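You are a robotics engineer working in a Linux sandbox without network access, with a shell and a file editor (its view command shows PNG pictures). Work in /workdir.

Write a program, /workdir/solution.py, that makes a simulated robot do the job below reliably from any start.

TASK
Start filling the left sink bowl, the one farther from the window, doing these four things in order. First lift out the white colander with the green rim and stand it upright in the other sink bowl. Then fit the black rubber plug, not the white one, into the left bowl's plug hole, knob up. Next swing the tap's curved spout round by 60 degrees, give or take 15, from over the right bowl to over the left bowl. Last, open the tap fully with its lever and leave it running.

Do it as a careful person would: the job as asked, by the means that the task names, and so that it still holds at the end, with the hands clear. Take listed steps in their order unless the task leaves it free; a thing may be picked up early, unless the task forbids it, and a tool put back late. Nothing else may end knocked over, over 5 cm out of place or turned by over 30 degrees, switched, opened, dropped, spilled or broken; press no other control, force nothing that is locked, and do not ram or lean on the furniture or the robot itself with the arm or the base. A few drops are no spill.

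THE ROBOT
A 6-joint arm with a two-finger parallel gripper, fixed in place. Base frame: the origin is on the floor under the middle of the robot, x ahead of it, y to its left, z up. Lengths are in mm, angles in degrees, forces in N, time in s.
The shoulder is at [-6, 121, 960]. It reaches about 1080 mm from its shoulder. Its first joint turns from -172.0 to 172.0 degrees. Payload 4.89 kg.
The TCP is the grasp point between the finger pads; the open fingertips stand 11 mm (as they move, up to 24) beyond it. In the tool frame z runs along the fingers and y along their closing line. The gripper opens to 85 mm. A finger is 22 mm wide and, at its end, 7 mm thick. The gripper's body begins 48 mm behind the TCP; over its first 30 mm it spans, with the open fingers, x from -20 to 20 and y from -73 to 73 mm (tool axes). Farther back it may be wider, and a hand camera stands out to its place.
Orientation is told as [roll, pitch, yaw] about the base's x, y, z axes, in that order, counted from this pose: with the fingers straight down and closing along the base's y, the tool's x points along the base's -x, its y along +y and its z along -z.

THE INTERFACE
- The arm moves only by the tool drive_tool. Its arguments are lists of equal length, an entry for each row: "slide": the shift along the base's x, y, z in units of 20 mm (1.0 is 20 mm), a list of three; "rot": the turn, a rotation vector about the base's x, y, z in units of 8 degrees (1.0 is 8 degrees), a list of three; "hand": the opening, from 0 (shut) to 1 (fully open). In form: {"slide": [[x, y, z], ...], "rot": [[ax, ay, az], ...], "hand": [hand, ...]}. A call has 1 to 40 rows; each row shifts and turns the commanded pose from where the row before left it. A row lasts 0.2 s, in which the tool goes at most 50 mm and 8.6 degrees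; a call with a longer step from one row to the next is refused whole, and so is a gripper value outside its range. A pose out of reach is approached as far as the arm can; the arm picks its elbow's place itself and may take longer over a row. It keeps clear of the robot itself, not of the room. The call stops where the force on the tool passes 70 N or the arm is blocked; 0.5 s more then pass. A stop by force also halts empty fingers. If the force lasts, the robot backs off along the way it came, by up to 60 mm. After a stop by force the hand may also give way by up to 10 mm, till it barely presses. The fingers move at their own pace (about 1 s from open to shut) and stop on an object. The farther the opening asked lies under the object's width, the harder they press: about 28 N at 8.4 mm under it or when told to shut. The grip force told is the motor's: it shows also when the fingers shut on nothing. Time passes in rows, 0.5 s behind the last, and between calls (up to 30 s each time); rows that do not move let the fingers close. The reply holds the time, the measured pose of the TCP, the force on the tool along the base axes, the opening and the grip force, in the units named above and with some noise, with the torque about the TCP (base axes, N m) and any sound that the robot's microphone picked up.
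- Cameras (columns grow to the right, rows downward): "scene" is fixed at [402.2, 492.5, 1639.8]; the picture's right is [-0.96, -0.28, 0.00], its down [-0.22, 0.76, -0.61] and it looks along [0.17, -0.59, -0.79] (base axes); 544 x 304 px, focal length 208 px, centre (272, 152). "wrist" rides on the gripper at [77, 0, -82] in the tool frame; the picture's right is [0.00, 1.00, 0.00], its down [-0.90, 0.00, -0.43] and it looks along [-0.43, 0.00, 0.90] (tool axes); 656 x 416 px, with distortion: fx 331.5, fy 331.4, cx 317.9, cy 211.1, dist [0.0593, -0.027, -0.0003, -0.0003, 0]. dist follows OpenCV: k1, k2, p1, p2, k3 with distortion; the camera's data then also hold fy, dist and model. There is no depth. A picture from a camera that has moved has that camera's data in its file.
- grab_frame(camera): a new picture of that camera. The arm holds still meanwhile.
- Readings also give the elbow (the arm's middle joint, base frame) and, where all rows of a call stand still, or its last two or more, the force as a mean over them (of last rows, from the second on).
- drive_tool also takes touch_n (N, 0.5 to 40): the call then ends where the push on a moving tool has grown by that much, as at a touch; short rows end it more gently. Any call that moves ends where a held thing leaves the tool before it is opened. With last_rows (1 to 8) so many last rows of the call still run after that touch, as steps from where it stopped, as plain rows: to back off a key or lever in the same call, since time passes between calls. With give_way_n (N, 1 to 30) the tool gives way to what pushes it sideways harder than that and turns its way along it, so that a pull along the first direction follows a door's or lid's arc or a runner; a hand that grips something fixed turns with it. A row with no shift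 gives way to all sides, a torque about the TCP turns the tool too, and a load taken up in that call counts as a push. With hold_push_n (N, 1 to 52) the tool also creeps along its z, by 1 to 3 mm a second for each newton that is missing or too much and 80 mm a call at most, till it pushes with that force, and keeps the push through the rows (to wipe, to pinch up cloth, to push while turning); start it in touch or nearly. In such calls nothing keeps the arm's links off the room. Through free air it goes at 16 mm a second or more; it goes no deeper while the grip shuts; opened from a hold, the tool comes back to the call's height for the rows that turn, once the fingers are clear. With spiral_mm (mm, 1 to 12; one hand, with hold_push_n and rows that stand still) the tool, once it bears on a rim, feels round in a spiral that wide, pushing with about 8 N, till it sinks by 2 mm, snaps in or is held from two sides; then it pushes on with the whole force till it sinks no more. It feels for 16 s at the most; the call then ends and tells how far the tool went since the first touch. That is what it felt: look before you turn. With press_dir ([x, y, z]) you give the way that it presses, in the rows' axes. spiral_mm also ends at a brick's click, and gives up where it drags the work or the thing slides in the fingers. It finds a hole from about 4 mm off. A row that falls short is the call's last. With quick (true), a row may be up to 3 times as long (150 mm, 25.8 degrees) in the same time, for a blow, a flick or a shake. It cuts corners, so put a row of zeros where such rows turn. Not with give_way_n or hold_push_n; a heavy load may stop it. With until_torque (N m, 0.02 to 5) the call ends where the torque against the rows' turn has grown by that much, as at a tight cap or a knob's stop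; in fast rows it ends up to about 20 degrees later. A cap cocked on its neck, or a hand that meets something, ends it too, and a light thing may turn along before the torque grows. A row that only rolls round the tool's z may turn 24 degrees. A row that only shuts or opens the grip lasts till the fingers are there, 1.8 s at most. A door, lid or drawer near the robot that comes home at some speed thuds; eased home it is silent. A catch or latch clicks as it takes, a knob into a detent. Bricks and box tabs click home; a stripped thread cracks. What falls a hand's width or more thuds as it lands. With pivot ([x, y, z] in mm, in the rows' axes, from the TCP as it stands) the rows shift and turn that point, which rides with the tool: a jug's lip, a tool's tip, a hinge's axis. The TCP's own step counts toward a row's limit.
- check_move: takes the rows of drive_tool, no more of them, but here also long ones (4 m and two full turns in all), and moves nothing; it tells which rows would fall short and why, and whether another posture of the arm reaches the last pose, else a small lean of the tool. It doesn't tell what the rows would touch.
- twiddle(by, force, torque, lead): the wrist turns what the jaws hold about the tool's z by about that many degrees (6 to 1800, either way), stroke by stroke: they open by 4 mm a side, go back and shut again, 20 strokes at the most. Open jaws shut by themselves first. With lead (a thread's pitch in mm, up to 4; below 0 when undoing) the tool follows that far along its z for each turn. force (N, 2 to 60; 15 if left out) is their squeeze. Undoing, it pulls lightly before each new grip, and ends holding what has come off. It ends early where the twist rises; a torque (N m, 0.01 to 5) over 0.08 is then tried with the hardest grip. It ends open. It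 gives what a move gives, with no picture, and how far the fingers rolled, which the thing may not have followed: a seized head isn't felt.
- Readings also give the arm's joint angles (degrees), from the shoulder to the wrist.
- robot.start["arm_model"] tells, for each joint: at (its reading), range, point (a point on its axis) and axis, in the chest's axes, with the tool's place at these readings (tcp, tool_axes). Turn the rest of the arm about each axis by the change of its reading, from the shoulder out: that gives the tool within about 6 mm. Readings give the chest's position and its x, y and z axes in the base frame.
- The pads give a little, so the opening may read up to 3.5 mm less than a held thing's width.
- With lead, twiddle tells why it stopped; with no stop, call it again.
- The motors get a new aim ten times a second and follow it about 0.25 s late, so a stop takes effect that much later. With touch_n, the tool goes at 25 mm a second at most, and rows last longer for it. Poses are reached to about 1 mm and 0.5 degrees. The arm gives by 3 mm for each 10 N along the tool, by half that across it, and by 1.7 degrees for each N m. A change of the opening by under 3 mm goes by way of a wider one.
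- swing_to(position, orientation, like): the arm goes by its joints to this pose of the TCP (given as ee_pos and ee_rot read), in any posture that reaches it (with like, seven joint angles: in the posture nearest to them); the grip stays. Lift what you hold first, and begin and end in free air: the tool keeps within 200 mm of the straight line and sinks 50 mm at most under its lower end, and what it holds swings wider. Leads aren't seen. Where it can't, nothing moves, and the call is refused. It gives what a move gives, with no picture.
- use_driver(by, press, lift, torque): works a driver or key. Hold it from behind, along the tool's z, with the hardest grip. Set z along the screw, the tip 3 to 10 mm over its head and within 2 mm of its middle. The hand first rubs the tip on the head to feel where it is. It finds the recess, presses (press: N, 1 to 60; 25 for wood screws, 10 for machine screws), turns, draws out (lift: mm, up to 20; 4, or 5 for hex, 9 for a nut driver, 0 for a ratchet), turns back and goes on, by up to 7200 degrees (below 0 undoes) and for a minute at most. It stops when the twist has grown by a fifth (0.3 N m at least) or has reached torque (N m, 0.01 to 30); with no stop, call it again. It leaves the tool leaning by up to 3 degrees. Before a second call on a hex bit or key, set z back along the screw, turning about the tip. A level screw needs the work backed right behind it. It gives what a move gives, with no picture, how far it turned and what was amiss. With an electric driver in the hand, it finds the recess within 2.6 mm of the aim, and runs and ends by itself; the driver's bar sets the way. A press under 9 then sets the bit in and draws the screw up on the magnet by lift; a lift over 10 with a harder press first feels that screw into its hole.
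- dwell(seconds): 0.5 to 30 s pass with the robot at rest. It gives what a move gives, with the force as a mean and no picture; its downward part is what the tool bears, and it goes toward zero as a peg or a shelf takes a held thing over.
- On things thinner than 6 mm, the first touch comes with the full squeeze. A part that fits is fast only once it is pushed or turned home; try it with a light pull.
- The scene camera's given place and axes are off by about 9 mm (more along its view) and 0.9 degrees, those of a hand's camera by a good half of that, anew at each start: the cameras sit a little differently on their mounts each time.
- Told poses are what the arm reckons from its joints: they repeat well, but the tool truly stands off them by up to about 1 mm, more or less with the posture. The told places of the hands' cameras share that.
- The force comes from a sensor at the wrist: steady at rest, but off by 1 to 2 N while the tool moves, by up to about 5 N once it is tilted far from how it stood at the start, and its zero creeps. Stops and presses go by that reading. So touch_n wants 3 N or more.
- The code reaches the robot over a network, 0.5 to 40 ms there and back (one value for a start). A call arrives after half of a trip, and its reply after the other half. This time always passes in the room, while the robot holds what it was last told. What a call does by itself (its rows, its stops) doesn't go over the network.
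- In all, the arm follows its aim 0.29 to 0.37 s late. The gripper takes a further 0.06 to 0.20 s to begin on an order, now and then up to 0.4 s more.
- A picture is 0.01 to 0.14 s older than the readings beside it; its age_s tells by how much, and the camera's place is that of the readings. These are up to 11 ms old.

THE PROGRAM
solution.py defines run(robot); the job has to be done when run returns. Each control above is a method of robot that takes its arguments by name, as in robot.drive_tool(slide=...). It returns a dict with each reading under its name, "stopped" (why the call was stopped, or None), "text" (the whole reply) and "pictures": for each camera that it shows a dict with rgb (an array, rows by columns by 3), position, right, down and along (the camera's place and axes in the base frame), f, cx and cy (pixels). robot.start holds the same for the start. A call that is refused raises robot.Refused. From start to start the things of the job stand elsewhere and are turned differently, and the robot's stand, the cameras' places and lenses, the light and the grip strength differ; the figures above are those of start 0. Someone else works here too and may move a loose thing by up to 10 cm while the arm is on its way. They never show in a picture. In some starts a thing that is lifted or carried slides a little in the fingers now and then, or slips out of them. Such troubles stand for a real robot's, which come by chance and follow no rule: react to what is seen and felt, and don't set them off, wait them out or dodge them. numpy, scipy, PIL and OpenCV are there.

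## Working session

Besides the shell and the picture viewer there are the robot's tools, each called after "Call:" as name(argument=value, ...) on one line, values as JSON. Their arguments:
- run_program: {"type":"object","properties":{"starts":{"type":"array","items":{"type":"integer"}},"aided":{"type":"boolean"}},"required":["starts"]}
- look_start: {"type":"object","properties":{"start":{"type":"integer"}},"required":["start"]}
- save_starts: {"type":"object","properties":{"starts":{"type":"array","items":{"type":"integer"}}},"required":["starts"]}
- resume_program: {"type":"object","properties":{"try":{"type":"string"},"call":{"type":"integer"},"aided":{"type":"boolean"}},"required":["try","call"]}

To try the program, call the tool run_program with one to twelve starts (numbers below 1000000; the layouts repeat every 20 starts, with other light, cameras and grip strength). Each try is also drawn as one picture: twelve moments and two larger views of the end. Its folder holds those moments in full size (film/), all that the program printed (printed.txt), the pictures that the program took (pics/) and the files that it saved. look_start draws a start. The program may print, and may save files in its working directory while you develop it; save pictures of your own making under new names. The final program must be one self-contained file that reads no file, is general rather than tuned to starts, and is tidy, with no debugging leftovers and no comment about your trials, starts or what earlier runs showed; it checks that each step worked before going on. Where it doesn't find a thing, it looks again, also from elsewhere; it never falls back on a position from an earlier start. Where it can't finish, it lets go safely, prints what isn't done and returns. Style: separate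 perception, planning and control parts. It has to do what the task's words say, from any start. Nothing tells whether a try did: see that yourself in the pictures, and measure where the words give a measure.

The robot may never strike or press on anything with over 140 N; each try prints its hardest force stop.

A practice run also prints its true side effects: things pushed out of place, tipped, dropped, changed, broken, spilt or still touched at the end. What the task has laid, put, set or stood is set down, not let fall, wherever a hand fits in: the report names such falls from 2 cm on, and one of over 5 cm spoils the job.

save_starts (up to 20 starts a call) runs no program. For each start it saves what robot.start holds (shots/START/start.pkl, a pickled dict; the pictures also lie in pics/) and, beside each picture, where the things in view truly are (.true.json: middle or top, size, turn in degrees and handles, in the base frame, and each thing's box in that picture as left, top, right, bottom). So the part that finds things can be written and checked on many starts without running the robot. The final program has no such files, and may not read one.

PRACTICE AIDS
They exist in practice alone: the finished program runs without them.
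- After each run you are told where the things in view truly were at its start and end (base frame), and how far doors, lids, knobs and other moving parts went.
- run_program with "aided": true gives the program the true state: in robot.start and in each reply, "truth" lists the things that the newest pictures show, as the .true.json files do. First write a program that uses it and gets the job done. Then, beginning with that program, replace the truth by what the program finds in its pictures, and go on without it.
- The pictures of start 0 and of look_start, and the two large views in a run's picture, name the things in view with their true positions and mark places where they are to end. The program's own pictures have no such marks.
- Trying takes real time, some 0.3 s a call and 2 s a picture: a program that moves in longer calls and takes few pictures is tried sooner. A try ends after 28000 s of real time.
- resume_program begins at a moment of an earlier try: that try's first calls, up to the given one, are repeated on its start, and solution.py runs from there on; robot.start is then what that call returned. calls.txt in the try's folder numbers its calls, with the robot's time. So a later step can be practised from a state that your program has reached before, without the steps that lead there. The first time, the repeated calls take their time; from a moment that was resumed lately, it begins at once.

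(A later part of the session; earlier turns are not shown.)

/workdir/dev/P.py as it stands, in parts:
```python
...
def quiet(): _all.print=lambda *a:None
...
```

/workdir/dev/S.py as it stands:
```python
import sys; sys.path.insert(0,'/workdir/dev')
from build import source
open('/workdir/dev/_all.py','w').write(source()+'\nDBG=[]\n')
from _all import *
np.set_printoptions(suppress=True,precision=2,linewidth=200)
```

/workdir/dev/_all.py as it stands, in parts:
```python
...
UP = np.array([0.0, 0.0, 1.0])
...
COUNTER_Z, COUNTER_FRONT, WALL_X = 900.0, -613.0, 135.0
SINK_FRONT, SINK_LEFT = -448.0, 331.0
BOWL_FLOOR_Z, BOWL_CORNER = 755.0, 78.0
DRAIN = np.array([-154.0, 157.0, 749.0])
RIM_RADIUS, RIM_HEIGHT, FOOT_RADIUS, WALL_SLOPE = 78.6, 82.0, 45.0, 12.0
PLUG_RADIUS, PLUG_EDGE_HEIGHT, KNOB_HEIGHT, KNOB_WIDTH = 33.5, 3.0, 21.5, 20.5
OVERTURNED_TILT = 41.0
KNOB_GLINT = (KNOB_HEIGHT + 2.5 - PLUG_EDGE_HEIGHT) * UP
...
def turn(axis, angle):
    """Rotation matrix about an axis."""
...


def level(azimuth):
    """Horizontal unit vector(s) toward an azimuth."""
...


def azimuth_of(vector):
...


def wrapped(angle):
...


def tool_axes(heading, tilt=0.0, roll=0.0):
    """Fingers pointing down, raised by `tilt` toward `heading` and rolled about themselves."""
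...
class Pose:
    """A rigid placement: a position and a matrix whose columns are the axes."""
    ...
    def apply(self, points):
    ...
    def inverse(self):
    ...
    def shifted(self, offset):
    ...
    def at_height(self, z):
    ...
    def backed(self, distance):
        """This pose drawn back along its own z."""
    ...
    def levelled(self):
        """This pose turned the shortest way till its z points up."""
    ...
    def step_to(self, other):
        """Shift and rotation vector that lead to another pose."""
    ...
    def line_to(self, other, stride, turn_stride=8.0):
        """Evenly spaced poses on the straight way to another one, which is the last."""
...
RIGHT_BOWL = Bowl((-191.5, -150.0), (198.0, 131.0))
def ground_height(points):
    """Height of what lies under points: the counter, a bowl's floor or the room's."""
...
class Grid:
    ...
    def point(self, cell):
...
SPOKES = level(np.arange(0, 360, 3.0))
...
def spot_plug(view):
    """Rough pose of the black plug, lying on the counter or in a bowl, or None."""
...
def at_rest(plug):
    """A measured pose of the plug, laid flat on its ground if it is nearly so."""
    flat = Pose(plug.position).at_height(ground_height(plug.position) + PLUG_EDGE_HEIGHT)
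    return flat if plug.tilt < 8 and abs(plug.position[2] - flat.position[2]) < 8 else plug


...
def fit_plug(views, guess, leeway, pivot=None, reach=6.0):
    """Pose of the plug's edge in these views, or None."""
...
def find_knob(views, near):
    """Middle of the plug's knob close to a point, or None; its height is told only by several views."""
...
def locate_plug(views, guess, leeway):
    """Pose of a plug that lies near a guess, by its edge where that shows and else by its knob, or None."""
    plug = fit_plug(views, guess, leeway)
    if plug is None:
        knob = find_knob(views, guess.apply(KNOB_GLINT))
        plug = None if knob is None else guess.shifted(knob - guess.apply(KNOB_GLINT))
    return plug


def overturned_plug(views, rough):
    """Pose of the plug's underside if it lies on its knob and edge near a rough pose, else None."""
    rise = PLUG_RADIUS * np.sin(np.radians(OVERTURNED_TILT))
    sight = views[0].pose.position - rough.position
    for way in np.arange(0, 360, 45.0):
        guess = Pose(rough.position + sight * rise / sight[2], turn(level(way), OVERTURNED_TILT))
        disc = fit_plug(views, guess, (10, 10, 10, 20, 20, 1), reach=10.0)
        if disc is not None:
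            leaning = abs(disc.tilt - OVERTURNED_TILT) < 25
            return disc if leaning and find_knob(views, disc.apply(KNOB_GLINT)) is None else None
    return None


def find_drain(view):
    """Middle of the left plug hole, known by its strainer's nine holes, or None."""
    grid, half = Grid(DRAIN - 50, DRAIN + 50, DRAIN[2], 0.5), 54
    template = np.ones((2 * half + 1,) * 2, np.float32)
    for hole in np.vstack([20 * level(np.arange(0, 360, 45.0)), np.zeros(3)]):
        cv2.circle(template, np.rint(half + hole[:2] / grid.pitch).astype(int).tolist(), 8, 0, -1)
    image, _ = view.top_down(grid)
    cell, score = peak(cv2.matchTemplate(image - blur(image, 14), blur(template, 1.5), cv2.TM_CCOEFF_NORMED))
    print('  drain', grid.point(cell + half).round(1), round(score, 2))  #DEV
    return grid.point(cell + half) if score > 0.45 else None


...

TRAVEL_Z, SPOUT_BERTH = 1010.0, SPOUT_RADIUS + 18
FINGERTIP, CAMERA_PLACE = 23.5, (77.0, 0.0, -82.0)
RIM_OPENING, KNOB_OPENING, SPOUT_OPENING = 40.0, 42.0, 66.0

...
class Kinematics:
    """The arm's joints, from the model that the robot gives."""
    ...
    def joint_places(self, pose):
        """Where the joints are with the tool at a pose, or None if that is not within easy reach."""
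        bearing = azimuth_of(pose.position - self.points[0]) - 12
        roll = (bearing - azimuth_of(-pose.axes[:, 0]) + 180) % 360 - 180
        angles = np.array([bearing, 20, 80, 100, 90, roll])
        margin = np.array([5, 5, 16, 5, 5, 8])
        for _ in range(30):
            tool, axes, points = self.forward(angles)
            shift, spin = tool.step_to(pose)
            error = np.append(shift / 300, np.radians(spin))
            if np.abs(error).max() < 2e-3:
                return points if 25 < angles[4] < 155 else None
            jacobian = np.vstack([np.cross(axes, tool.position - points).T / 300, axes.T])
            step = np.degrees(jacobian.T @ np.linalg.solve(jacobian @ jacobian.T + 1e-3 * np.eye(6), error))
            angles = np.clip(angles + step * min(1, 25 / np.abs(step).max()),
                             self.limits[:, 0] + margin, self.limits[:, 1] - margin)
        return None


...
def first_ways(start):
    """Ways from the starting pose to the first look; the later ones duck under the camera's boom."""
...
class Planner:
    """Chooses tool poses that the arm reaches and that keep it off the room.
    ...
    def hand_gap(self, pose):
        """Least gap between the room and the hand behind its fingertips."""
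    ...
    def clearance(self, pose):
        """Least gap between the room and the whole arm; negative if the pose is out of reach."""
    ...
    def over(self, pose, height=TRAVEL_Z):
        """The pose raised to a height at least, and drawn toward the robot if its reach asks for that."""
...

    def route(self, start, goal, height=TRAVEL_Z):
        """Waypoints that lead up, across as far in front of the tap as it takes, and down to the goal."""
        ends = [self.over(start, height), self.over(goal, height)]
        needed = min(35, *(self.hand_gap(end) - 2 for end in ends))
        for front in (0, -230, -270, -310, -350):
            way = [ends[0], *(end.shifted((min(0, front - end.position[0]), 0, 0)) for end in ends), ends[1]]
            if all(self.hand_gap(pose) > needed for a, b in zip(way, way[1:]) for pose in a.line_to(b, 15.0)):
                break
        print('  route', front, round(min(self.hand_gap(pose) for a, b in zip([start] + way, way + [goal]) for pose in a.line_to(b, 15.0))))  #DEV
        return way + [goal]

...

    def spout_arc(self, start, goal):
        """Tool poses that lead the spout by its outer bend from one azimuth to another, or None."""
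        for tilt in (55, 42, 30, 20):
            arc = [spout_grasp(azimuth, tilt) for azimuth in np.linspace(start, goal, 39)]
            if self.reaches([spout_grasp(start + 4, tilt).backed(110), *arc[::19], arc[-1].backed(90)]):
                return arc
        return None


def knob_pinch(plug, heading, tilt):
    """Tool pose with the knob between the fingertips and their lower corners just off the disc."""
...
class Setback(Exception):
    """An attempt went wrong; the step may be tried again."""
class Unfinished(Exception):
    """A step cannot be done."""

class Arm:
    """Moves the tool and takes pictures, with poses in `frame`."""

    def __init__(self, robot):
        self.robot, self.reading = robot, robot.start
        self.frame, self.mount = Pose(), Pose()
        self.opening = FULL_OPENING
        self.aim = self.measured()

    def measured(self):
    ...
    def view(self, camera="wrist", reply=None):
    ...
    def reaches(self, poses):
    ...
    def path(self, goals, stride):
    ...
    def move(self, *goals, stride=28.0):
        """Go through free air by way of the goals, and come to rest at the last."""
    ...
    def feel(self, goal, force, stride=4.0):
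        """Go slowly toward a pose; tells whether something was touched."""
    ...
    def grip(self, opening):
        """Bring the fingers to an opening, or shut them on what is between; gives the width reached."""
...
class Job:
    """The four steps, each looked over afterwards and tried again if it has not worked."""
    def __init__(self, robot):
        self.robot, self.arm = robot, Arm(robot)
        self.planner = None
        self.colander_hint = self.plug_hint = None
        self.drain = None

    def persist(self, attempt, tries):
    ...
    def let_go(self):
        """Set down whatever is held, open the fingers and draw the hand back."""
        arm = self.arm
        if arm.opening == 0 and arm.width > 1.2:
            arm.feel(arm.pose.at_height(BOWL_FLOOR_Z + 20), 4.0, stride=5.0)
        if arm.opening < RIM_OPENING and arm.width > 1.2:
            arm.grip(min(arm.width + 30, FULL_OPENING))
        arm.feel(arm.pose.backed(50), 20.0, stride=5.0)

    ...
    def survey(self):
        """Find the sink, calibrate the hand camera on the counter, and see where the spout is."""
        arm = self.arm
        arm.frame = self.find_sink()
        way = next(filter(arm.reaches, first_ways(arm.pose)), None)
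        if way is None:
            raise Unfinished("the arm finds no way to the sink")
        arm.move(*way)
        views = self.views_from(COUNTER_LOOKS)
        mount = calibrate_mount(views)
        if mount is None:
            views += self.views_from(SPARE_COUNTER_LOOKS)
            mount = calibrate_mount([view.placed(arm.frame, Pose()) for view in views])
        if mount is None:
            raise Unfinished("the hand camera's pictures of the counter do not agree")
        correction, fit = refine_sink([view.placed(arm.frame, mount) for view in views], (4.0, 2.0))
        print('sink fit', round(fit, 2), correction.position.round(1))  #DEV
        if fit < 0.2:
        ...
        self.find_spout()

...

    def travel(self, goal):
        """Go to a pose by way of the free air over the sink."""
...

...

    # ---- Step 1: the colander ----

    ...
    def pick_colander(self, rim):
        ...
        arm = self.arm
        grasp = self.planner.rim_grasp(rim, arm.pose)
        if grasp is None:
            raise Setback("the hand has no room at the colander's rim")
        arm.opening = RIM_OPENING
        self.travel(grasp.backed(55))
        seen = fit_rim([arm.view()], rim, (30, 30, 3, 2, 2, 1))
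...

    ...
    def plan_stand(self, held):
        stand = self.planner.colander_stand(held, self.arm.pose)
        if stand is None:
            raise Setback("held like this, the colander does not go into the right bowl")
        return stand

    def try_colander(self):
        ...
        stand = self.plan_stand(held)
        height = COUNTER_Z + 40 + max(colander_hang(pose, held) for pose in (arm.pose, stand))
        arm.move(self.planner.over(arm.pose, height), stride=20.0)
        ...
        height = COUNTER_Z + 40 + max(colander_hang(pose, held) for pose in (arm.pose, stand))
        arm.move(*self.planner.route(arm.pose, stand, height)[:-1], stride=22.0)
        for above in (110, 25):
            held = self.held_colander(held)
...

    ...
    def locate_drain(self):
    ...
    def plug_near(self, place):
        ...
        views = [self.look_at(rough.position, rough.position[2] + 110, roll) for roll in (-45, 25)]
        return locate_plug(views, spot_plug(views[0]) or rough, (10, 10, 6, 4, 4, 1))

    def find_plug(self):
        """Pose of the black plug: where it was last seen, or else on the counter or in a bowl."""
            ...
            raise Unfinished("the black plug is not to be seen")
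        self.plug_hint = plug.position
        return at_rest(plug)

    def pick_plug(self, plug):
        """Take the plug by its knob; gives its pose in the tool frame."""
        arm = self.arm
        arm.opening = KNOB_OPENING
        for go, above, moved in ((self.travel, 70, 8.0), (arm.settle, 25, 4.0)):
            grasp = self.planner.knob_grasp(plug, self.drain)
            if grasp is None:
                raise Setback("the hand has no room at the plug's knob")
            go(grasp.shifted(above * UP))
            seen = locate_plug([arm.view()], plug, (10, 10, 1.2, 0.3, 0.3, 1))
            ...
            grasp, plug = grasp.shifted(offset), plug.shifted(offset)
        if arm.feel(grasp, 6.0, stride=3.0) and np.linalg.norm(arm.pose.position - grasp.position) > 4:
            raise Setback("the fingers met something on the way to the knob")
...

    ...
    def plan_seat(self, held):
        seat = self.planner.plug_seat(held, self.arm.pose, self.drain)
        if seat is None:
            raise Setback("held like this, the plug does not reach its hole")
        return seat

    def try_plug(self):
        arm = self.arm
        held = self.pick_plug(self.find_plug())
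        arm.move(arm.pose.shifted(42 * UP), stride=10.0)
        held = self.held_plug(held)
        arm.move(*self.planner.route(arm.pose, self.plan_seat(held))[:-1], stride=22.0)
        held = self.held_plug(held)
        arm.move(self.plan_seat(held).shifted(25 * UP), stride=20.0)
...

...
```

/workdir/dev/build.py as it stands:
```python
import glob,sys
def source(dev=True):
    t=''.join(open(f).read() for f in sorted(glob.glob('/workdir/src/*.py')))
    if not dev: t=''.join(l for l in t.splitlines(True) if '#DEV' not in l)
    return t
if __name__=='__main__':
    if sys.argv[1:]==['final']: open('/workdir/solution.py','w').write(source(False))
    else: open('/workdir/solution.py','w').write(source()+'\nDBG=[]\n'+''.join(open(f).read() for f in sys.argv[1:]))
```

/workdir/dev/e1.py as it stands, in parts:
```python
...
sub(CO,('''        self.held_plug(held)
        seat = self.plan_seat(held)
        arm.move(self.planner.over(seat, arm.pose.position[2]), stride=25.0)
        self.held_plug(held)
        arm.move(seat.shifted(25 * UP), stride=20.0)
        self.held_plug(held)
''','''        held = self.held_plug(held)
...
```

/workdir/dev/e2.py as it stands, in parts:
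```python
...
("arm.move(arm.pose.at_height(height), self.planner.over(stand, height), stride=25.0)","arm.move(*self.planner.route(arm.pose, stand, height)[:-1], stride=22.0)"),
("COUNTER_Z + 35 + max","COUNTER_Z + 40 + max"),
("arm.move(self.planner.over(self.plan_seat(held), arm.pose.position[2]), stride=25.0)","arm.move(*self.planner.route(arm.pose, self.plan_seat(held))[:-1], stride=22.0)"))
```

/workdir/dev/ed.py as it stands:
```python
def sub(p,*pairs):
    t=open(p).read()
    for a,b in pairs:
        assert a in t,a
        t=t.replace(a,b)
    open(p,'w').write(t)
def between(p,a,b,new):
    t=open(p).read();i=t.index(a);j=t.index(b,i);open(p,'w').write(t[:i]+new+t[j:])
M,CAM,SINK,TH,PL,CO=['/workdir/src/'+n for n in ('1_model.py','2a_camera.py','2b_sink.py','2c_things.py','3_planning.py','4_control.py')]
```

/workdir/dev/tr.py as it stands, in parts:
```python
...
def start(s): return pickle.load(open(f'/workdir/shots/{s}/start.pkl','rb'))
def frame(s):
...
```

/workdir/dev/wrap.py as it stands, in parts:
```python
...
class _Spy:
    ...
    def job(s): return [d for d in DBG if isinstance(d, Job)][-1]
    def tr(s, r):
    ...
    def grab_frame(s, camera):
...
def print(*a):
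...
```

```bash
cd /workdir/dev; cat > e4.py <<'EOF'
from ed import *
between(TH,"def overturned_plug(","def find_drain(view):",'''def leaning_plug(views, rough):
    """Pose of a plug that leans on its edge near a rough pose, knob up or knob down, or None."""
    rise = PLUG_RADIUS * np.sin(np.radians(OVERTURNED_TILT))
    sight = views[0].pose.position - rough.position
    centre = rough.position + sight * rise / sight[2]
    fits = [fit_plug(views, Pose(centre, turn(level(way), OVERTURNED_TILT)), (10, 10, 10, 20, 20, 1), reach=10.0)
            for way in np.arange(0, 360, 45.0)]
    disc = min((fit for fit in fits if fit and fit.tilt > 8), default=None,
               key=lambda fit: abs(fit.apply(PLUG_RADIUS * SPOKES)[:, 2].min() - rough.position[2]))
    if disc is None or disc.tilt < 25 or find_knob(views, disc.apply(KNOB_GLINT)) is not None:
        return disc
    return disc @ Pose(axes=turn([1, 0, 0], 180))


def measure_plug(views, rough):
    """Pose of a plug that lies near a rough pose, whichever way up, or None."""
    rough = spot_plug(views[0]) or rough
    plug = locate_plug(views, rough, (10, 10, 6, 4, 4, 1))
    if plug is not None and plug.tilt < 8:
        return at_rest(plug)
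    return leaning_plug(views, rough)


''')
sub(TH,('''    """A measured pose of the plug, laid flat on its ground if it is nearly so."""''','''    """A nearly level pose of the plug, laid flat on its ground if it is close to that."""'''),
("return flat if plug.tilt < 8 and abs(","return flat if abs("))
between(PL,"    def route(self, start, goal","    def spout_arc(",'''    def twist(self, pose):
        """How far the hand is rolled from the middle of its wrist's range."""
        return wrapped(azimuth_of(-pose.axes[:, 0]) - self.bearing(pose.position))

    def route(self, start, goal, height=TRAVEL_Z):
        """Waypoints that lead up, across as far in front of the tap as it takes, and down; or None."""
        ends = [self.over(start, height), self.over(goal, height)]
        needed = min(35, *(self.hand_gap(end) - 2 for end in ends))
        for front in (0, -230, -270, -310, -350):
            across = [end.shifted((min(0, front - end.position[0]), 0, 0)) for end in ends]
            if abs(self.twist(start) - self.twist(goal)) > 140:
                middle = (across[0].position + across[1].position) / 2
                across.insert(1, Pose(middle, tool_axes(self.bearing(middle), 10)))
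            way = [ends[0], *across, ends[1]]
            clear = all(self.hand_gap(pose) > needed for a, b in zip(way, way[1:]) for pose in a.line_to(b, 15.0))
            if clear and self.reaches(way + [goal]):
                print('  route', front, round(min(self.hand_gap(pose) for a, b in zip([start] + way, way + [goal]) for pose in a.line_to(b, 15.0))))  #DEV
                return way + [goal]
        return None

    def choose(self, options, now, enough=18.0):
        """The pose of the best (cost, pose) option; a mm of clearance short of `enough` costs 1."""
        def way_in(pose):
            yield pose
            yield pose.backed(55)
            yield from pose.line_to(self.over(pose), 70.0)

        best, best_total = None, np.inf
        for cost, pose in sorted(options, key=lambda option: option[0]):
            if cost >= best_total:
                break
            gap = enough
            for passed in way_in(pose):
                gap = min(gap, self.clearance(passed))
                if gap < 2:
                    break
            if gap >= 2 and cost + enough - gap < best_total and self.route(now, pose):
                best, best_total = pose, cost + enough - gap
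        print('  chosen', round(best_total, 1))  #DEV
        return best

    def look_at(self, point, height, roll, now):
        """A pose with the TCP at a height from which the hand camera sees a point, or None."""
        options = []
        for tilt, off_axis, more in product((0, 10, 20, 30), (8, 14, 20), (0, -25, 25)):
            axes = tool_axes(self.bearing(point), tilt, roll + more)
            sight = axes @ turn([0, -1, 0], off_axis) @ UP
            camera = axes @ CAMERA_PLACE
            pose = Pose(point + sight * (height + camera[2] - point[2]) / sight[2] - camera, axes)
            options.append((0.2 * tilt + 0.3 * abs(off_axis - 14) + 0.8 * abs(more), pose))
        return self.choose(options, now, enough=30.0)

    def rim_grasp(self, rim, now):
        """A pinch on the colander's wall, one finger inside and one outside, or None."""
        options = []
        for spoke, roll, pitch in product(np.arange(0, 360, 10.0), (-90, 90), (0, -15, 15, -30, 30)):
            axes = tool_axes(spoke + 180, WALL_SLOPE, roll) @ turn([0, 1, 0], pitch)
            grasp = rim @ Pose((RIM_RADIUS - 3) * level(spoke) - 3 * UP, axes)
            off_front = abs(azimuth_of(-rim.axes @ level(spoke)))
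            spin = np.linalg.norm(now.step_to(grasp)[1])
            options.append((0.05 * off_front + 0.2 * abs(pitch) + 0.02 * spin, grasp))
        return self.choose(options, now)

    def colander_stand(self, held, now):
        """The tool pose that stands the held colander upright in the right bowl, or None."""
        upright = (now @ held).levelled().axes
        options = []
        for forward, spin in product((0, -20, -40, 20), range(-180, 180, 10)):
            centre = np.array([*RIGHT_BOWL.centre, BOWL_FLOOR_Z + RIM_HEIGHT]) + (forward - 6, 0, 0)
            options.append((0.03 * abs(spin) + 0.05 * abs(forward),
                            Pose(centre, turn(UP, spin) @ upright) @ held.inverse()))
        return self.choose(options, now)

    def knob_grasp(self, plug, drain, now):
        """A pinch on the plug's knob, leaning enough that the arm reaches the hole with it, or None."""
        options, bearing = [], self.bearing(plug.position)
        for tilt in range(10, 32, 3):
            there = knob_pinch(Pose(drain + PLUG_EDGE_HEIGHT * UP), self.bearing(drain), tilt)
            if min(self.clearance(there), self.clearance(there.shifted(50 * UP))) > 4:
                options += [(0.3 * tilt + 0.05 * abs(aside), knob_pinch(plug, bearing + aside, tilt))
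                            for aside in range(-150, 151, 15)]
        return self.choose(options, now)

    def plug_seat(self, held, drain, now):
        """The tool pose that lays the held plug level into the hole, or None."""
        flat = (now @ held).levelled().axes
        options = []
        for spin in range(-180, 180, 5):
            pose = Pose(drain + PLUG_EDGE_HEIGHT * UP, turn(UP, spin) @ flat) @ held.inverse()
            options.append((0.05 * abs(self.twist(pose)) + 0.02 * abs(spin), pose))
        return self.choose(options, now)

    def edge_grasp(self, plug, now):
        """A pinch on the raised edge of a plug that lies knob down, or None."""
        edge = max(plug.apply(PLUG_RADIUS * SPOKES + UP), key=lambda point: point[2])
        downhill, along_disc = azimuth_of(plug.position - edge), plug.tilt - 90
        options = []
        for steeper, roll, around in product((5, 12, 19, 26), (-90, 90), (0, -15, 15, -30, 30)):
            grasp = Pose(edge, tool_axes(downhill, along_disc - steeper, roll)).backed(FINGERTIP - EDGE_BITE)
            options.append((0.4 * steeper + 0.2 * abs(around),
                            plug @ Pose(axes=turn(UP, around)) @ plug.inverse() @ grasp))
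        return self.choose(options, now)

    def plug_lean(self, knob_side, now):
        """The tool pose that leans a plug held by its edge on the left bowl's floor, knob uppermost, or None.

        `knob_side` is 1 if the knob points along the tool's y, and -1 if against it.
        """
        options = []
        for x, heading, tilt in product((-215, -200), range(-45, 46, 15), (45, 38, 31, 24)):
            foot = Pose((x, DRAIN[1], BOWL_FLOOR_Z), tool_axes(heading, tilt, -90 * knob_side))
            options.append((0.5 * (45 - tilt) + 0.05 * abs(heading) + 0.1 * (x + 215),
                            foot.backed(2 * PLUG_RADIUS + FINGERTIP - EDGE_BITE)))
        return self.choose(options, now)

''')
sub(PL,("FINGERTIP, CAMERA_PLACE = 23.5, (77.0, 0.0, -82.0)","FINGERTIP, EDGE_BITE, CAMERA_PLACE = 23.5, 15.0, (77.0, 0.0, -82.0)"),
("roll = (bearing - azimuth_of(-pose.axes[:, 0]) + 180) % 360 - 180","roll = wrapped(bearing - azimuth_of(-pose.axes[:, 0]))"),
("TRAVEL_Z, SPOUT_BERTH = 1010.0, ","TRAVEL_Z, PLUG_TRAVEL_Z, SPOUT_BERTH = 1010.0, 978.0, "))

sub(CO,('''class Arm:
''','''def needed(plan, lack):
    """A plan, or a setback if there is none."""
    if plan is None:
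        raise Setback(lack)
    return plan


class Arm:
'''),
("        self.drain = None\n","        self.drain = self.rest = None\n"),
('''        """Set down whatever is held, open the fingers and draw the hand back."""
        arm = self.arm
        if arm.opening == 0 and arm.width > 1.2:
            arm.feel(arm.pose.at_height(BOWL_FLOOR_Z + 20), 4.0, stride=5.0)
''','''        """Set whatever is held down at its place of rest, open the fingers and draw the hand back."""
        arm = self.arm
        if arm.opening == 0 and arm.width > 1.2 and self.rest is not None:
            arm.feel(self.rest.at_height(arm.pose.position[2]), 6.0)
            arm.feel(arm.pose.at_height(self.rest.position[2] - 15), 4.0)
'''),
('''        way = next(filter(arm.reaches, first_ways(arm.pose)), None)
        if way is None:
            raise Unfinished("the arm finds no way to the sink")
        arm.move(*way)
''','''        arm.move(*needed(next(filter(arm.reaches, first_ways(arm.pose)), None), "there is no way to the sink"))
'''))
between(CO,"    def travel(self, goal):","    # ---- Step 1",'''    def route(self, goal, height=TRAVEL_Z):
        return needed(self.planner.route(self.arm.pose, goal, height), "there is no free way for the arm")

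    def travel(self, goal):
        """Go to a pose by way of the free air over the sink."""
        self.arm.move(*self.route(goal))

    def look_at(self, point, height, roll=0.0):
        pose = self.planner.look_at(np.array(point, float), height, roll, self.arm.pose)
        self.arm.opening = RIM_OPENING
        self.travel(needed(pose, "there is no room to look from"))
        return self.arm.view()

''')
sub(CO,('''        grasp = self.planner.rim_grasp(rim, arm.pose)
        if grasp is None:
            raise Setback("the hand has no room at the colander's rim")
        arm.opening = RIM_OPENING
''','''        if rim.tilt < 30 and rim.position[2] < ground_height(rim.position) + RIM_HEIGHT / 2:
            raise Unfinished("the colander lies upside down")
        grasp = self.rest = needed(self.planner.rim_grasp(rim, arm.pose), "the hand has no room at the rim")
'''),
('''        stand = self.planner.colander_stand(held, self.arm.pose)
        if stand is None:
            raise Setback("held like this, the colander does not go into the right bowl")
        return stand
''','''        return needed(self.planner.colander_stand(held, self.arm.pose),
                      "held like this, the colander does not go into the right bowl")
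'''),
("arm.move(*self.planner.route(arm.pose, stand, height)[:-1], stride=22.0)\n","arm.move(*self.route(stand, height)[:-1], stride=22.0)\n        self.rest = stand\n"),
("COUNTER_Z + 40 + max","COUNTER_Z + 35 + max"),
("return locate_plug(views, spot_plug(views[0]) or rough, (10, 10, 6, 4, 4, 1))","return measure_plug(views, rough)"),
("        return at_rest(plug)\n","        return plug\n"),
('''        arm.opening = KNOB_OPENING
''',''),("KNOB_OPENING","RIM_OPENING"),
('''            grasp = self.planner.knob_grasp(plug, self.drain)
            if grasp is None:
                raise Setback("the hand has no room at the plug's knob")
''','''            grasp = needed(self.planner.knob_grasp(plug, self.drain, arm.pose), "the hand has no room at the knob")
'''),
('''        if arm.feel(grasp, 6.0, stride=3.0) and''','''        self.rest = grasp
        if arm.feel(grasp, 6.0, stride=3.0) and'''),
('''        seat = self.planner.plug_seat(held, self.arm.pose, self.drain)
        if seat is None:
            raise Setback("held like this, the plug does not reach its hole")
        return seat
''','''        return needed(self.planner.plug_seat(held, self.drain, self.arm.pose),
                      "held like this, the plug does not reach its hole")
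'''),
('''    def pick_plug(self, plug):''','''    def turn_plug_over(self, plug):
        """Take a plug that lies knob down by its edge, and lay it knob up on the bowl's floor."""
        arm = self.arm
        grasp = self.rest = needed(self.planner.edge_grasp(plug, arm.pose), "the hand has no room at the plug")
        arm.opening = EDGE_OPENING
        self.travel(grasp.backed(55))
        if arm.feel(grasp, 6.0, stride=3.0) or not 1.2 < arm.grip(0) < 14:
            raise Setback("the fingers did not close on the plug's edge")
        knob_side = np.sign(plug.axes[:, 2] @ grasp.axes[:, 1])
        lean = needed(self.planner.plug_lean(knob_side, arm.pose), "there is no room to turn the plug over")
        self.travel(lean.shifted(25 * UP))
        self.rest, self.plug_hint = lean, lean.at_height(BOWL_FLOOR_Z).position
        arm.feel(lean.shifted(-15 * UP), 3.5, stride=1.5)
        print('lean at', (arm.pose.position - lean.position).round(1))  #DEV
        arm.grip(PINCH_OPENING + 10)
        arm.move(arm.pose.backed(50), stride=6.0)

    def pick_plug(self, plug):'''),
('''        held = self.pick_plug(self.find_plug())
''','''        plug = self.find_plug()
        if plug.tilt > 90:
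            self.turn_plug_over(plug)
            plug = self.find_plug()
        if plug.tilt > 90:
            raise Setback("the plug still lies knob down")
        held = self.pick_plug(plug)
'''),
('''        arm.move(*self.planner.route(arm.pose, self.plan_seat(held))[:-1], stride=22.0)
''','''        seat = self.plan_seat(held)
        arm.move(arm.pose.shifted((0, min(0, DRAIN[1] + 90 - arm.pose.position[1]), 0)), stride=22.0)
        arm.move(*self.route(seat, PLUG_TRAVEL_Z)[:-1], stride=22.0)
        self.rest = seat
'''),
("RIM_OPENING","PINCH_OPENING"))
sub(PL,("RIM_OPENING, KNOB_OPENING, SPOUT_OPENING = 40.0, 42.0, 66.0","EDGE_OPENING, PINCH_OPENING, SPOUT_OPENING = 28.0, 41.0, 66.0"))
EOF
python3 e4.py; cd ..; python3 - <<'EOF'
import sys; sys.path.insert(0,'dev')
from S import *
print(tool_axes(0,45,-90)[:,1])
EOF
cat > dev/x_plan.py <<'EOF'
def PLAN(r): return ('try_plug', r.randint(12, 24))
Job.swing_spout = Job.open_tap = lambda s: None
EOF
python3 dev/build.py dev/wrap.py dev/x_drop.py dev/x_plan.py
```

```text
[0.71 0.   0.71]
```

Call:
run_program(starts=[0,3], aided=true)

```text
start 0: the program ran to its end; ended at 209 s after 193 calls; force stops 0; side effects: none; picture: runs/023_start0/film.png
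truly, at the start (base frame, mm): colander middle [724.0, 350.0, 797.0], turned -90.0 degrees; right sink bowl top [737.0, 54.0, 755.0], turned -90.0 degrees; sink plug middle [365.0, 303.0, 913.0], turned -128.0 degrees; left plug hole top [767.0, 363.0, 749.0], turned -90.0 degrees; tap spout middle [859.0, 158.0, 1091.0], turned to 62.0 degrees (shut 0.0, open 62.0); tap lever middle [898.0, 185.0, 994.0], turned to -0.0 degrees (shut 0.0, open 28.0)
truly, at the end (base frame, mm): colander middle [724.0, 58.0, 797.0], turned -78.0 degrees; right sink bowl top [737.0, 54.0, 755.0], turned -90.0 degrees; sink plug middle [766.0, 362.0, 762.0], turned -143.0 degrees; left plug hole top [767.0, 363.0, 749.0], turned -90.0 degrees; tap spout middle [859.0, 158.0, 1091.0], turned to 62.0 degrees (shut 0.0, open 62.0); tap lever middle [898.0, 185.0, 994.0], turned to -0.0 degrees (shut 0.0, open 28.0); rubber glove middle [707.0, 585.0, 924.0]; small sponge middle [1026.0, 330.0, 964.0]; mesh scourer middle [1027.0, 280.0, 964.0]; knitted scrubber middle [1027.0, 304.0, 995.0]; scouring pad middle [1017.0, 240.0, 995.0]; knitted scrubber middle [1025.0, 213.0, 964.0]; knitted scrubber middle [1018.0, 192.0, 1006.0]; plastic jug middle [980.0, 582.0, 976.0], turned -156.0 degrees; sink caddy middle [992.0, 728.0, 926.0], turned -90.0 degrees
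truly, parts that move: tap spout turns from 0 (shut) to 62 (open) degrees: 62 at the start, 62 to 62 on the way, 62 at the end; tap lever turns from 0 (shut) to 28 (open) degrees: -0 at the start, -0 to -0 on the way, -0 at the end; store cupboard drawer slides from 0 (shut) to 595 (open) mm: 0 at the start, 0 to 0 on the way, 0 at the end
plan ('try_plug', 17)
drop at [-411.  116.  979.] nder [-197, -148, 797] t0 plug [-408, 118, 955] t0 HELD[0, 0, 24]
landed nder [-197, -148, 797] t0 plug [-398, 119, 911] t10 HELD[-1, -6, 69]
Setback: a move ended early: TEST DROP
Done: open the tap

start 3: the program ran to its end; ended at 184 s after 179 calls; force stops 0; side effects: none; picture: runs/023_start3/film.png
truly, at the start (base frame, mm): colander middle [769.0, -197.0, 797.0], turned 127.0 degrees; right sink bowl top [524.0, -447.0, 755.0], turned -135.0 degrees; sink plug middle [515.0, -20.0, 913.0], turned 94.0 degrees; left plug hole top [763.0, -250.0, 749.0], turned -135.0 degrees; tap spout middle [684.0, -459.0, 1091.0], turned to 62.0 degrees (shut 0.0, open 62.0); tap lever middle [730.0, -469.0, 994.0], turned to -0.0 degrees (shut 0.0, open 28.0); sink plug middle [264.0, -245.0, 913.0], turned -135.0 degrees; white plate middle [460.0, -654.0, 999.0], turned -128.0 degrees; white plate middle [381.0, -733.0, 999.0], turned -130.0 degrees; dish rack middle [343.0, -685.0, 936.0], turned -135.0 degrees
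truly, at the end (base frame, mm): colander middle [515.0, -439.0, 797.0], turned -66.0 degrees; right sink bowl top [524.0, -447.0, 755.0], turned -135.0 degrees; sink plug middle [765.0, -250.0, 763.0], turned -52.0 degrees; left plug hole top [763.0, -250.0, 749.0], turned -135.0 degrees; tap spout middle [684.0, -459.0, 1091.0], turned to 62.0 degrees (shut 0.0, open 62.0); tap lever middle [730.0, -469.0, 994.0], turned to -0.0 degrees (shut 0.0, open 28.0); rubber glove middle [879.0, -51.0, 924.0]; mesh scourer middle [889.0, -493.0, 964.0]; knitted scrubber middle [906.0, -476.0, 995.0]; scouring pad middle [853.0, -514.0, 995.0]; knitted scrubber middle [841.0, -538.0, 964.0]; rubber glove middle [943.0, -9.0, 914.0]; plastic jug middle [1069.0, -246.0, 976.0], turned 159.0 degrees; knitted scrubber middle [821.0, -549.0, 1006.0]; hand disinfectant bottle middle [1161.0, -160.0, 981.0], turned -139.0 degrees; drip tray middle [1181.0, -151.0, 908.0], turned -135.0 degrees
truly, parts that move: tap spout turns from 0 (shut) to 62 (open) degrees: 62 at the start, 62 to 62 on the way, 62 at the end; tap lever turns from 0 (shut) to 28 (open) degrees: -0 at the start, -0 to -0 on the way, -0 at the end; disinfectant pump slides from 0 (shut) to 9 (open) mm: -0 at the start, -0 to -0 on the way, -0 at the end
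plan ('try_plug', 16)
Setback: the colander is no longer where it was
drop at [-370.  148.  977.] nder [-196, -152, 797] t0 plug [-368, 150, 955] t0 HELD[1, 1, 22]
landed nder [-196, -152, 797] t0 plug [-270, 83, 768] t0
Setback: a move ended early: TEST DROP
Done: open the tap
```

```bash
cd /workdir; cat > dev/x_flip.py <<'EOF'

import random
Job.swing_spout = Job.open_tap = lambda s: None
_ins = Job.insert_plug
def _insert(job):
    arm = job.arm
    job.locate_drain()
    for k in range(6):
        try:
            job.pick_plug(job.find_plug())
        except Setback:
            job.let_go(); continue
        arm.move(arm.pose.at_height(1000), Pose((-330, 157, 1060), tool_axes(0, 30)), Pose((-220, 157, 1060), tool_axes(random.uniform(-10, 20), 85, random.uniform(-60, 60))))
        arm.grip(41); arm.grip(41)
        arm.move(Pose((-330, 157, 1060), tool_axes(0, 20)))
        r = job.robot.r.grab_frame(camera='wrist')
        t = [t for t in r['truth'] if t['name'] == 'sink plug'][0]
        builtins.print('landed', arm.frame.inverse().apply(t['centre']).round(), t['tilt'])
        job.plug_hint = None
        if t['tilt'] > 90: break
    print('FLIPPED')
    _ins(job)
Job.insert_plug = _insert
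EOF
python3 dev/build.py dev/wrap.py dev/x_flip.py
```

```text
(no output)
```

Call:
run_program(starts=[0,4], aided=true)

```text
start 0: the program ran to its end; ended at 254 s after 223 calls; force stops 0; side effects: none; picture: runs/024_start0/film.png
truly, at the start (base frame, mm): colander middle [724.0, 350.0, 797.0], turned -90.0 degrees; right sink bowl top [737.0, 54.0, 755.0], turned -90.0 degrees; sink plug middle [365.0, 303.0, 913.0], turned -128.0 degrees; left plug hole top [767.0, 363.0, 749.0], turned -90.0 degrees; tap spout middle [859.0, 158.0, 1091.0], turned to 62.0 degrees (shut 0.0, open 62.0); tap lever middle [898.0, 185.0, 994.0], turned to -0.0 degrees (shut 0.0, open 28.0)
truly, at the end (base frame, mm): colander middle [723.0, 55.0, 797.0], turned -90.0 degrees; right sink bowl top [737.0, 54.0, 755.0], turned -90.0 degrees; sink plug middle [875.0, 308.0, 772.0], turned -144.0 degrees; left plug hole top [767.0, 363.0, 749.0], turned -90.0 degrees; tap spout middle [859.0, 158.0, 1091.0], turned to 62.0 degrees (shut 0.0, open 62.0); tap lever middle [898.0, 185.0, 994.0], turned to -0.0 degrees (shut 0.0, open 28.0); scouring pad middle [1017.0, 240.0, 995.0]; knitted scrubber middle [1018.0, 192.0, 1006.0]; knitted scrubber middle [1027.0, 304.0, 995.0]; mesh scourer middle [1027.0, 280.0, 964.0]; knitted scrubber middle [1025.0, 213.0, 964.0]; small sponge middle [1026.0, 330.0, 964.0]; rubber glove middle [707.0, 585.0, 924.0]; plastic jug middle [980.0, 582.0, 976.0], turned -156.0 degrees; white plate middle [838.0, -138.0, 999.0], turned -83.0 degrees; rubber glove middle [723.0, 661.0, 914.0]
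truly, parts that move: tap spout turns from 0 (shut) to 62 (open) degrees: 62 at the start, 62 to 62 on the way, 62 at the end; tap lever turns from 0 (shut) to 28 (open) degrees: -0 at the start, -0 to -0 on the way, -0 at the end
landed [-47. 102. 772.] 140
Setback: there is no room to look from
Setback: there is no room to look from
Setback: there is no room to look from
Setback: there is no room to look from
Setback: there is no room to look from
Setback: there is no room to look from
Setback: there is no room to look from
Setback: there is no room to look from
Stopped: there is no room to look from. Not done: fit the black plug; swing the spout over the left bowl; open the tap.

start 4: the program ran to its end; ended at 324 s after 298 calls; force stops 0; side effects: plug left was dropped, not set down; picture: runs/024_start4/film.png
truly, at the start (base frame, mm): colander middle [806.0, -308.0, 797.0], turned 18.0 degrees; right sink bowl top [559.0, -553.0, 755.0], turned -135.0 degrees; sink plug middle [579.0, -66.0, 913.0], turned 71.0 degrees; left plug hole top [799.0, -356.0, 749.0], turned -135.0 degrees; tap spout middle [719.0, -566.0, 1091.0], turned to 62.0 degrees (shut 0.0, open 62.0); tap lever middle [765.0, -575.0, 994.0], turned to -0.0 degrees (shut 0.0, open 28.0); sink plug middle [426.0, -225.0, 913.0], turned -135.0 degrees
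truly, at the end (base frame, mm): colander middle [551.0, -542.0, 797.0], turned 16.0 degrees; right sink bowl top [559.0, -553.0, 755.0], turned -135.0 degrees; sink plug middle [909.0, -362.0, 772.0], turned -155.0 degrees; left plug hole top [799.0, -356.0, 749.0], turned -135.0 degrees; tap spout middle [719.0, -566.0, 1091.0], turned to 62.0 degrees (shut 0.0, open 62.0); tap lever middle [765.0, -575.0, 994.0], turned to -0.0 degrees (shut 0.0, open 28.0); rubber glove middle [914.0, -157.0, 924.0]; rubber glove middle [979.0, -115.0, 914.0]; small sponge middle [958.0, -563.0, 964.0]; plastic jug middle [1105.0, -352.0, 976.0], turned 159.0 degrees; knitted scrubber middle [942.0, -582.0, 995.0]; mesh scourer middle [924.0, -599.0, 964.0]; scouring pad middle [889.0, -620.0, 995.0]; knitted scrubber middle [876.0, -645.0, 964.0]; knitted scrubber middle [856.0, -655.0, 1006.0]; steel wool tuft middle [1169.0, -301.0, 915.0], turned -135.0 degrees
truly, parts that move: tap spout turns from 0 (shut) to 62 (open) degrees: 62 at the start, 62 to 62 on the way, 62 at the end; tap lever turns from 0 (shut) to 28 (open) degrees: -0 at the start, -0 to -0 on the way, -0 at the end; disinfectant pump slides from 0 (shut) to 9 (open) mm: -0 at the start, -0 to -0 on the way, -0 at the end; store cupboard drawer slides from 0 (shut) to 595 (open) mm: 0 at the start, 0 to 0 on the way, 0 at the end
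landed [-72. 232. 772.] 140
Setback: the hand has no room at the plug
Setback: the hand has no room at the plug
Setback: the hand has no room at the plug
Setback: the hand has no room at the plug
Setback: the hand has no room at the plug
Setback: the hand has no room at the plug
Setback: the hand has no room at the plug
Setback: the hand has no room at the plug
Stopped: the hand has no room at the plug. Not done: fit the black plug; swing the spout over the left bowl; open the tap.
```

```bash
cd /workdir/dev; cat > t10.py <<'EOF'
from P import *
import tr,time
quiet()
rng=np.random.default_rng(0)
for s in (0,8):
    K=Kinematics(tr.start(s));F=Pose(*tr.frame(s));pl=Planner(K,F,lambda p:True);pl.spout=217.5
    now=Pose((-300,157,1010),tool_axes(0,15))
    print('lean',[ (lambda l:l and (l.position.round(),round(180-l.tilt)))(pl.plug_lean(k,now)) for k in (1,-1)])
    for x in (-320,-270,-200,-130,-70):
        row=[]
        for y in (85,120,157,195,230):
            t=''
            for az in range(0,360,45):
                plug=Pose((x,y,781),turn(level(az+90.),39)@turn([1,0,0],180))
                g=pl.edge_grasp(plug,now)
                t+='.' if g is None else str(int(abs(np.degrees(np.arcsin(g.axes[:,2]@plug.axes[:,2])))//10))
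            up=pl.knob_grasp(Pose((x,y,758)),DRAIN,now)
            lk=[pl.look_at(np.array((x,y,758.)),868,r,now) is not None for r in (-45,25)]
            row.append(t+(' K' if up else ' -')+''.join('-L'[k] for k in lk))
        print(s,x,' | '.join(row))
EOF
python3 - <<'EOF'
from ed import *
sub(PL,("product((5, 12, 19, 26), (-90, 90), (0, -15, 15, -30, 30))","product((5, 15, 25, 35, 45), (-90, 90), (0, -20, 20, -40, 40))"),
("options.append((0.4 * steeper + 0.2 * abs(around),","options.append((0.5 * steeper + 0.15 * abs(around),"))
EOF
time python3 t10.py
```

```text
lean [(array([-246.,  157.,  824.]), 24), (array([-246.,  157.,  824.]), 24)]
0 -320 ...3011. KLL | ..42112. KLL | ..43113. KLL | .442124. KLL | .33122.. KLL
0 -270 4..31124 KLL | 4..32234 KLL | 44433244 KLL | 4333224. KLL | 422234.. KLL
0 -200 24.43222 KLL | 23443332 KLL | 23444343 KLL | 222334.3 KLL | 32124..4 KLL
0 -130 24..4321 K-L | 234.4332 KLL | 234.4443 KLL | 22344443 KLL | 3234...4 KLL
0 -70 24...321 K-L | 234..432 KLL | 234..443 KLL | 224...42 KLL | 3234...4 KLL
lean [(array([-246.,  157.,  824.]), 24), (array([-246.,  157.,  824.]), 24)]
8 -320 ....434. KLL | ...4334. KLL | ...334.. KLL | .4.234.. KLL | .3.224.. KLL
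8 -270 4...4324 KLL | 4..44434 KLL | 44433444 KLL | 43334... KLL | 42223... KLL
8 -200 24...322 KLL | 234..432 KLL | 2344..43 KLL | 22234..3 KLL | 32124..4 KLL
8 -130 24....31 K-L | 234...41 KLL | 234...43 KLL | 2234..43 KLL | 3233...4 -LL
8 -70 ......43 --L | 234...4. -LL | 224....4 -LL | ........ -LL | ........ -LL
real	0m34.273s
user	0m32.501s
sys	0m0.099s
```

```bash
cd /workdir/dev; python3 - <<'EOF'
from ed import *
between(PL,"    def plug_lean(","    def spout_arc(",'''    def plug_lean(self, knob_side, place, now):
        """The tool pose that leans a plug held by its edge on the counter, knob uppermost, or None.

        `knob_side` is 1 if the knob points along the tool's y, and -1 if against it.
        """
        options = []
        for heading, tilt in product(range(-45, 46, 15), (48, 42, 36, 30)):
            foot = Pose((SINK_FRONT - 30, place[1], COUNTER_Z), tool_axes(heading, tilt, -90 * knob_side))
            options.append((0.05 * abs(heading) - 0.5 * tilt, foot.backed(2 * PLUG_RADIUS + FINGERTIP - EDGE_BITE)))
        return self.choose(options, now)

''')
sub(CO,('''        lean = needed(self.planner.plug_lean(knob_side, arm.pose), "there is no room to turn the plug over")
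        self.travel(lean.shifted(25 * UP))
        self.rest, self.plug_hint = lean, lean.at_height(BOWL_FLOOR_Z).position
''','''        lean = needed(self.planner.plug_lean(knob_side, self.plug_origin, arm.pose),
                      "there is no room to turn the plug over")
        arm.move(*self.route(lean.shifted(25 * UP), TRAVEL_Z + 20), stride=20.0)
        self.rest, self.plug_hint = lean, lean.at_height(COUNTER_Z).position
'''),
("self.colander_hint = self.plug_hint = None","self.colander_hint = self.plug_hint = self.plug_origin = None"),
('''        self.plug_hint = plug.position
''','''        self.plug_hint = plug.position
        if self.plug_origin is None:
            self.plug_origin = plug.position
'''),
('''        pose = self.planner.look_at(np.array(point, float), height, roll, self.arm.pose)
''','''        pose = self.planner.look_at(np.array(point, float), height, roll, self.arm.pose)
'''))
sub(PL,('''        for tilt, off_axis, more in product((0, 10, 20, 30), (8, 14, 20), (0, -25, 25)):''','''        for tilt, off_axis, more, higher in product((0, 10, 20, 30), (8, 14, 20), (0, -25, 25), (0, 60)):'''),
("(height + camera[2] - point[2])","(height + higher + camera[2] - point[2])"),
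("+ 0.8 * abs(more), pose))","+ 0.8 * abs(more) + higher, pose))"))
EOF
cd ..; sed -i 's/Pose((-220, 157, 1060)/Pose((-300, 157, 1060)/' dev/x_flip.py; python3 dev/build.py dev/wrap.py dev/x_flip.py
```

```text
(no output)
```

Call:
run_program(starts=[0,4], aided=true)

```text
start 0: the program ran to its end; ended at 488 s after 425 calls; force stops 0; side effects: plug left was dropped, not set down; picture: runs/025_start0/film.png
truly, at the start (base frame, mm): colander middle [724.0, 350.0, 797.0], turned -90.0 degrees; right sink bowl top [737.0, 54.0, 755.0], turned -90.0 degrees; sink plug middle [365.0, 303.0, 913.0], turned -128.0 degrees; left plug hole top [767.0, 363.0, 749.0], turned -90.0 degrees; tap spout middle [859.0, 158.0, 1091.0], turned to 62.0 degrees (shut 0.0, open 62.0); tap lever middle [898.0, 185.0, 994.0], turned to -0.0 degrees (shut 0.0, open 28.0)
truly, at the end (base frame, mm): colander middle [726.0, 57.0, 797.0], turned -88.0 degrees; sink plug middle [858.0, 266.0, 772.0], turned -83.0 degrees; left plug hole top [767.0, 363.0, 749.0], turned -90.0 degrees; tap spout middle [859.0, 158.0, 1091.0], turned to 62.0 degrees (shut 0.0, open 62.0); tap lever middle [898.0, 185.0, 994.0], turned to -0.0 degrees (shut 0.0, open 28.0); scouring pad middle [1017.0, 240.0, 995.0]; mesh scourer middle [1027.0, 280.0, 964.0]; knitted scrubber middle [1027.0, 304.0, 995.0]; small sponge middle [1026.0, 330.0, 964.0]; knitted scrubber middle [1025.0, 213.0, 964.0]; knitted scrubber middle [1018.0, 192.0, 1006.0]; rubber glove middle [707.0, 585.0, 924.0]; plastic jug middle [980.0, 582.0, 976.0], turned -156.0 degrees; white plate middle [838.0, -138.0, 999.0], turned -83.0 degrees
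truly, parts that move: tap spout turns from 0 (shut) to 62 (open) degrees: 62 at the start, 62 to 62 on the way, 62 at the end; tap lever turns from 0 (shut) to 28 (open) degrees: -0 at the start, -0 to -0 on the way, -0 at the end
landed [-138.  191.  768.] 0
landed [-154.   79.  768.] 0
landed [-264.  176.  768.] 0
landed [-65.  64. 772.] 140
Setback: the fingers did not close on the plug's edge
Setback: the fingers did not close on the plug's edge
Setback: a move ended early: stopped in row 4: the held thing left the tool; the commanded pose is now the measured one
Setback: the hand has no room at the plug
Setback: the hand has no room at the plug
Setback: the hand has no room at the plug
Setback: the hand has no room at the plug
Setback: the hand has no room at the plug
Stopped: the hand has no room at the plug. Not done: fit the black plug; swing the spout over the left bowl; open the tap.

start 4: the program ran to its end; ended at 182 s after 145 calls; force stops 0; side effects: plug left was dropped, not set down; picture: runs/025_start4/film.png
truly, at the start (base frame, mm): colander middle [806.0, -308.0, 797.0], turned 18.0 degrees; right sink bowl top [559.0, -553.0, 755.0], turned -135.0 degrees; sink plug middle [579.0, -66.0, 913.0], turned 71.0 degrees; left plug hole top [799.0, -356.0, 749.0], turned -135.0 degrees; tap spout middle [719.0, -566.0, 1091.0], turned to 62.0 degrees (shut 0.0, open 62.0); tap lever middle [765.0, -575.0, 994.0], turned to -0.0 degrees (shut 0.0, open 28.0); sink plug middle [426.0, -225.0, 913.0], turned -135.0 degrees
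truly, at the end (base frame, mm): colander middle [549.0, -538.0, 797.0], turned 17.0 degrees; right sink bowl top [559.0, -553.0, 755.0], turned -135.0 degrees; sink plug middle [774.0, -422.0, 768.0], turned 71.0 degrees; left plug hole top [799.0, -356.0, 749.0], turned -135.0 degrees; tap spout middle [719.0, -566.0, 1091.0], turned to 62.0 degrees (shut 0.0, open 62.0); tap lever middle [765.0, -575.0, 994.0], turned to -0.0 degrees (shut 0.0, open 28.0); mesh scourer middle [924.0, -599.0, 964.0]; knitted scrubber middle [876.0, -645.0, 964.0]; knitted scrubber middle [942.0, -582.0, 995.0]; scouring pad middle [889.0, -620.0, 995.0]; rubber glove middle [914.0, -157.0, 924.0]; knitted scrubber middle [856.0, -655.0, 1006.0]; plastic jug middle [1105.0, -352.0, 976.0], turned 159.0 degrees; rubber glove middle [979.0, -115.0, 914.0]; sink plug middle [426.0, -225.0, 913.0], turned -135.0 degrees
truly, parts that move: tap spout turns from 0 (shut) to 62 (open) degrees: 62 at the start, 62 to 62 on the way, 62 at the end; tap lever turns from 0 (shut) to 28 (open) degrees: -0 at the start, -0 to -0 on the way, -0 at the end; disinfectant pump slides from 0 (shut) to 9 (open) mm: -0 at the start, -0 to -0 on the way, -0 at the end
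landed [-124.   96.  768.] 0
Stopped: a move ended early: stopped in row 25: the arm was blocked (forearm on something outside); the commanded pose is now the measured one. Not done: fit the black plug; swing the spout over the left bowl; open the tap.
```

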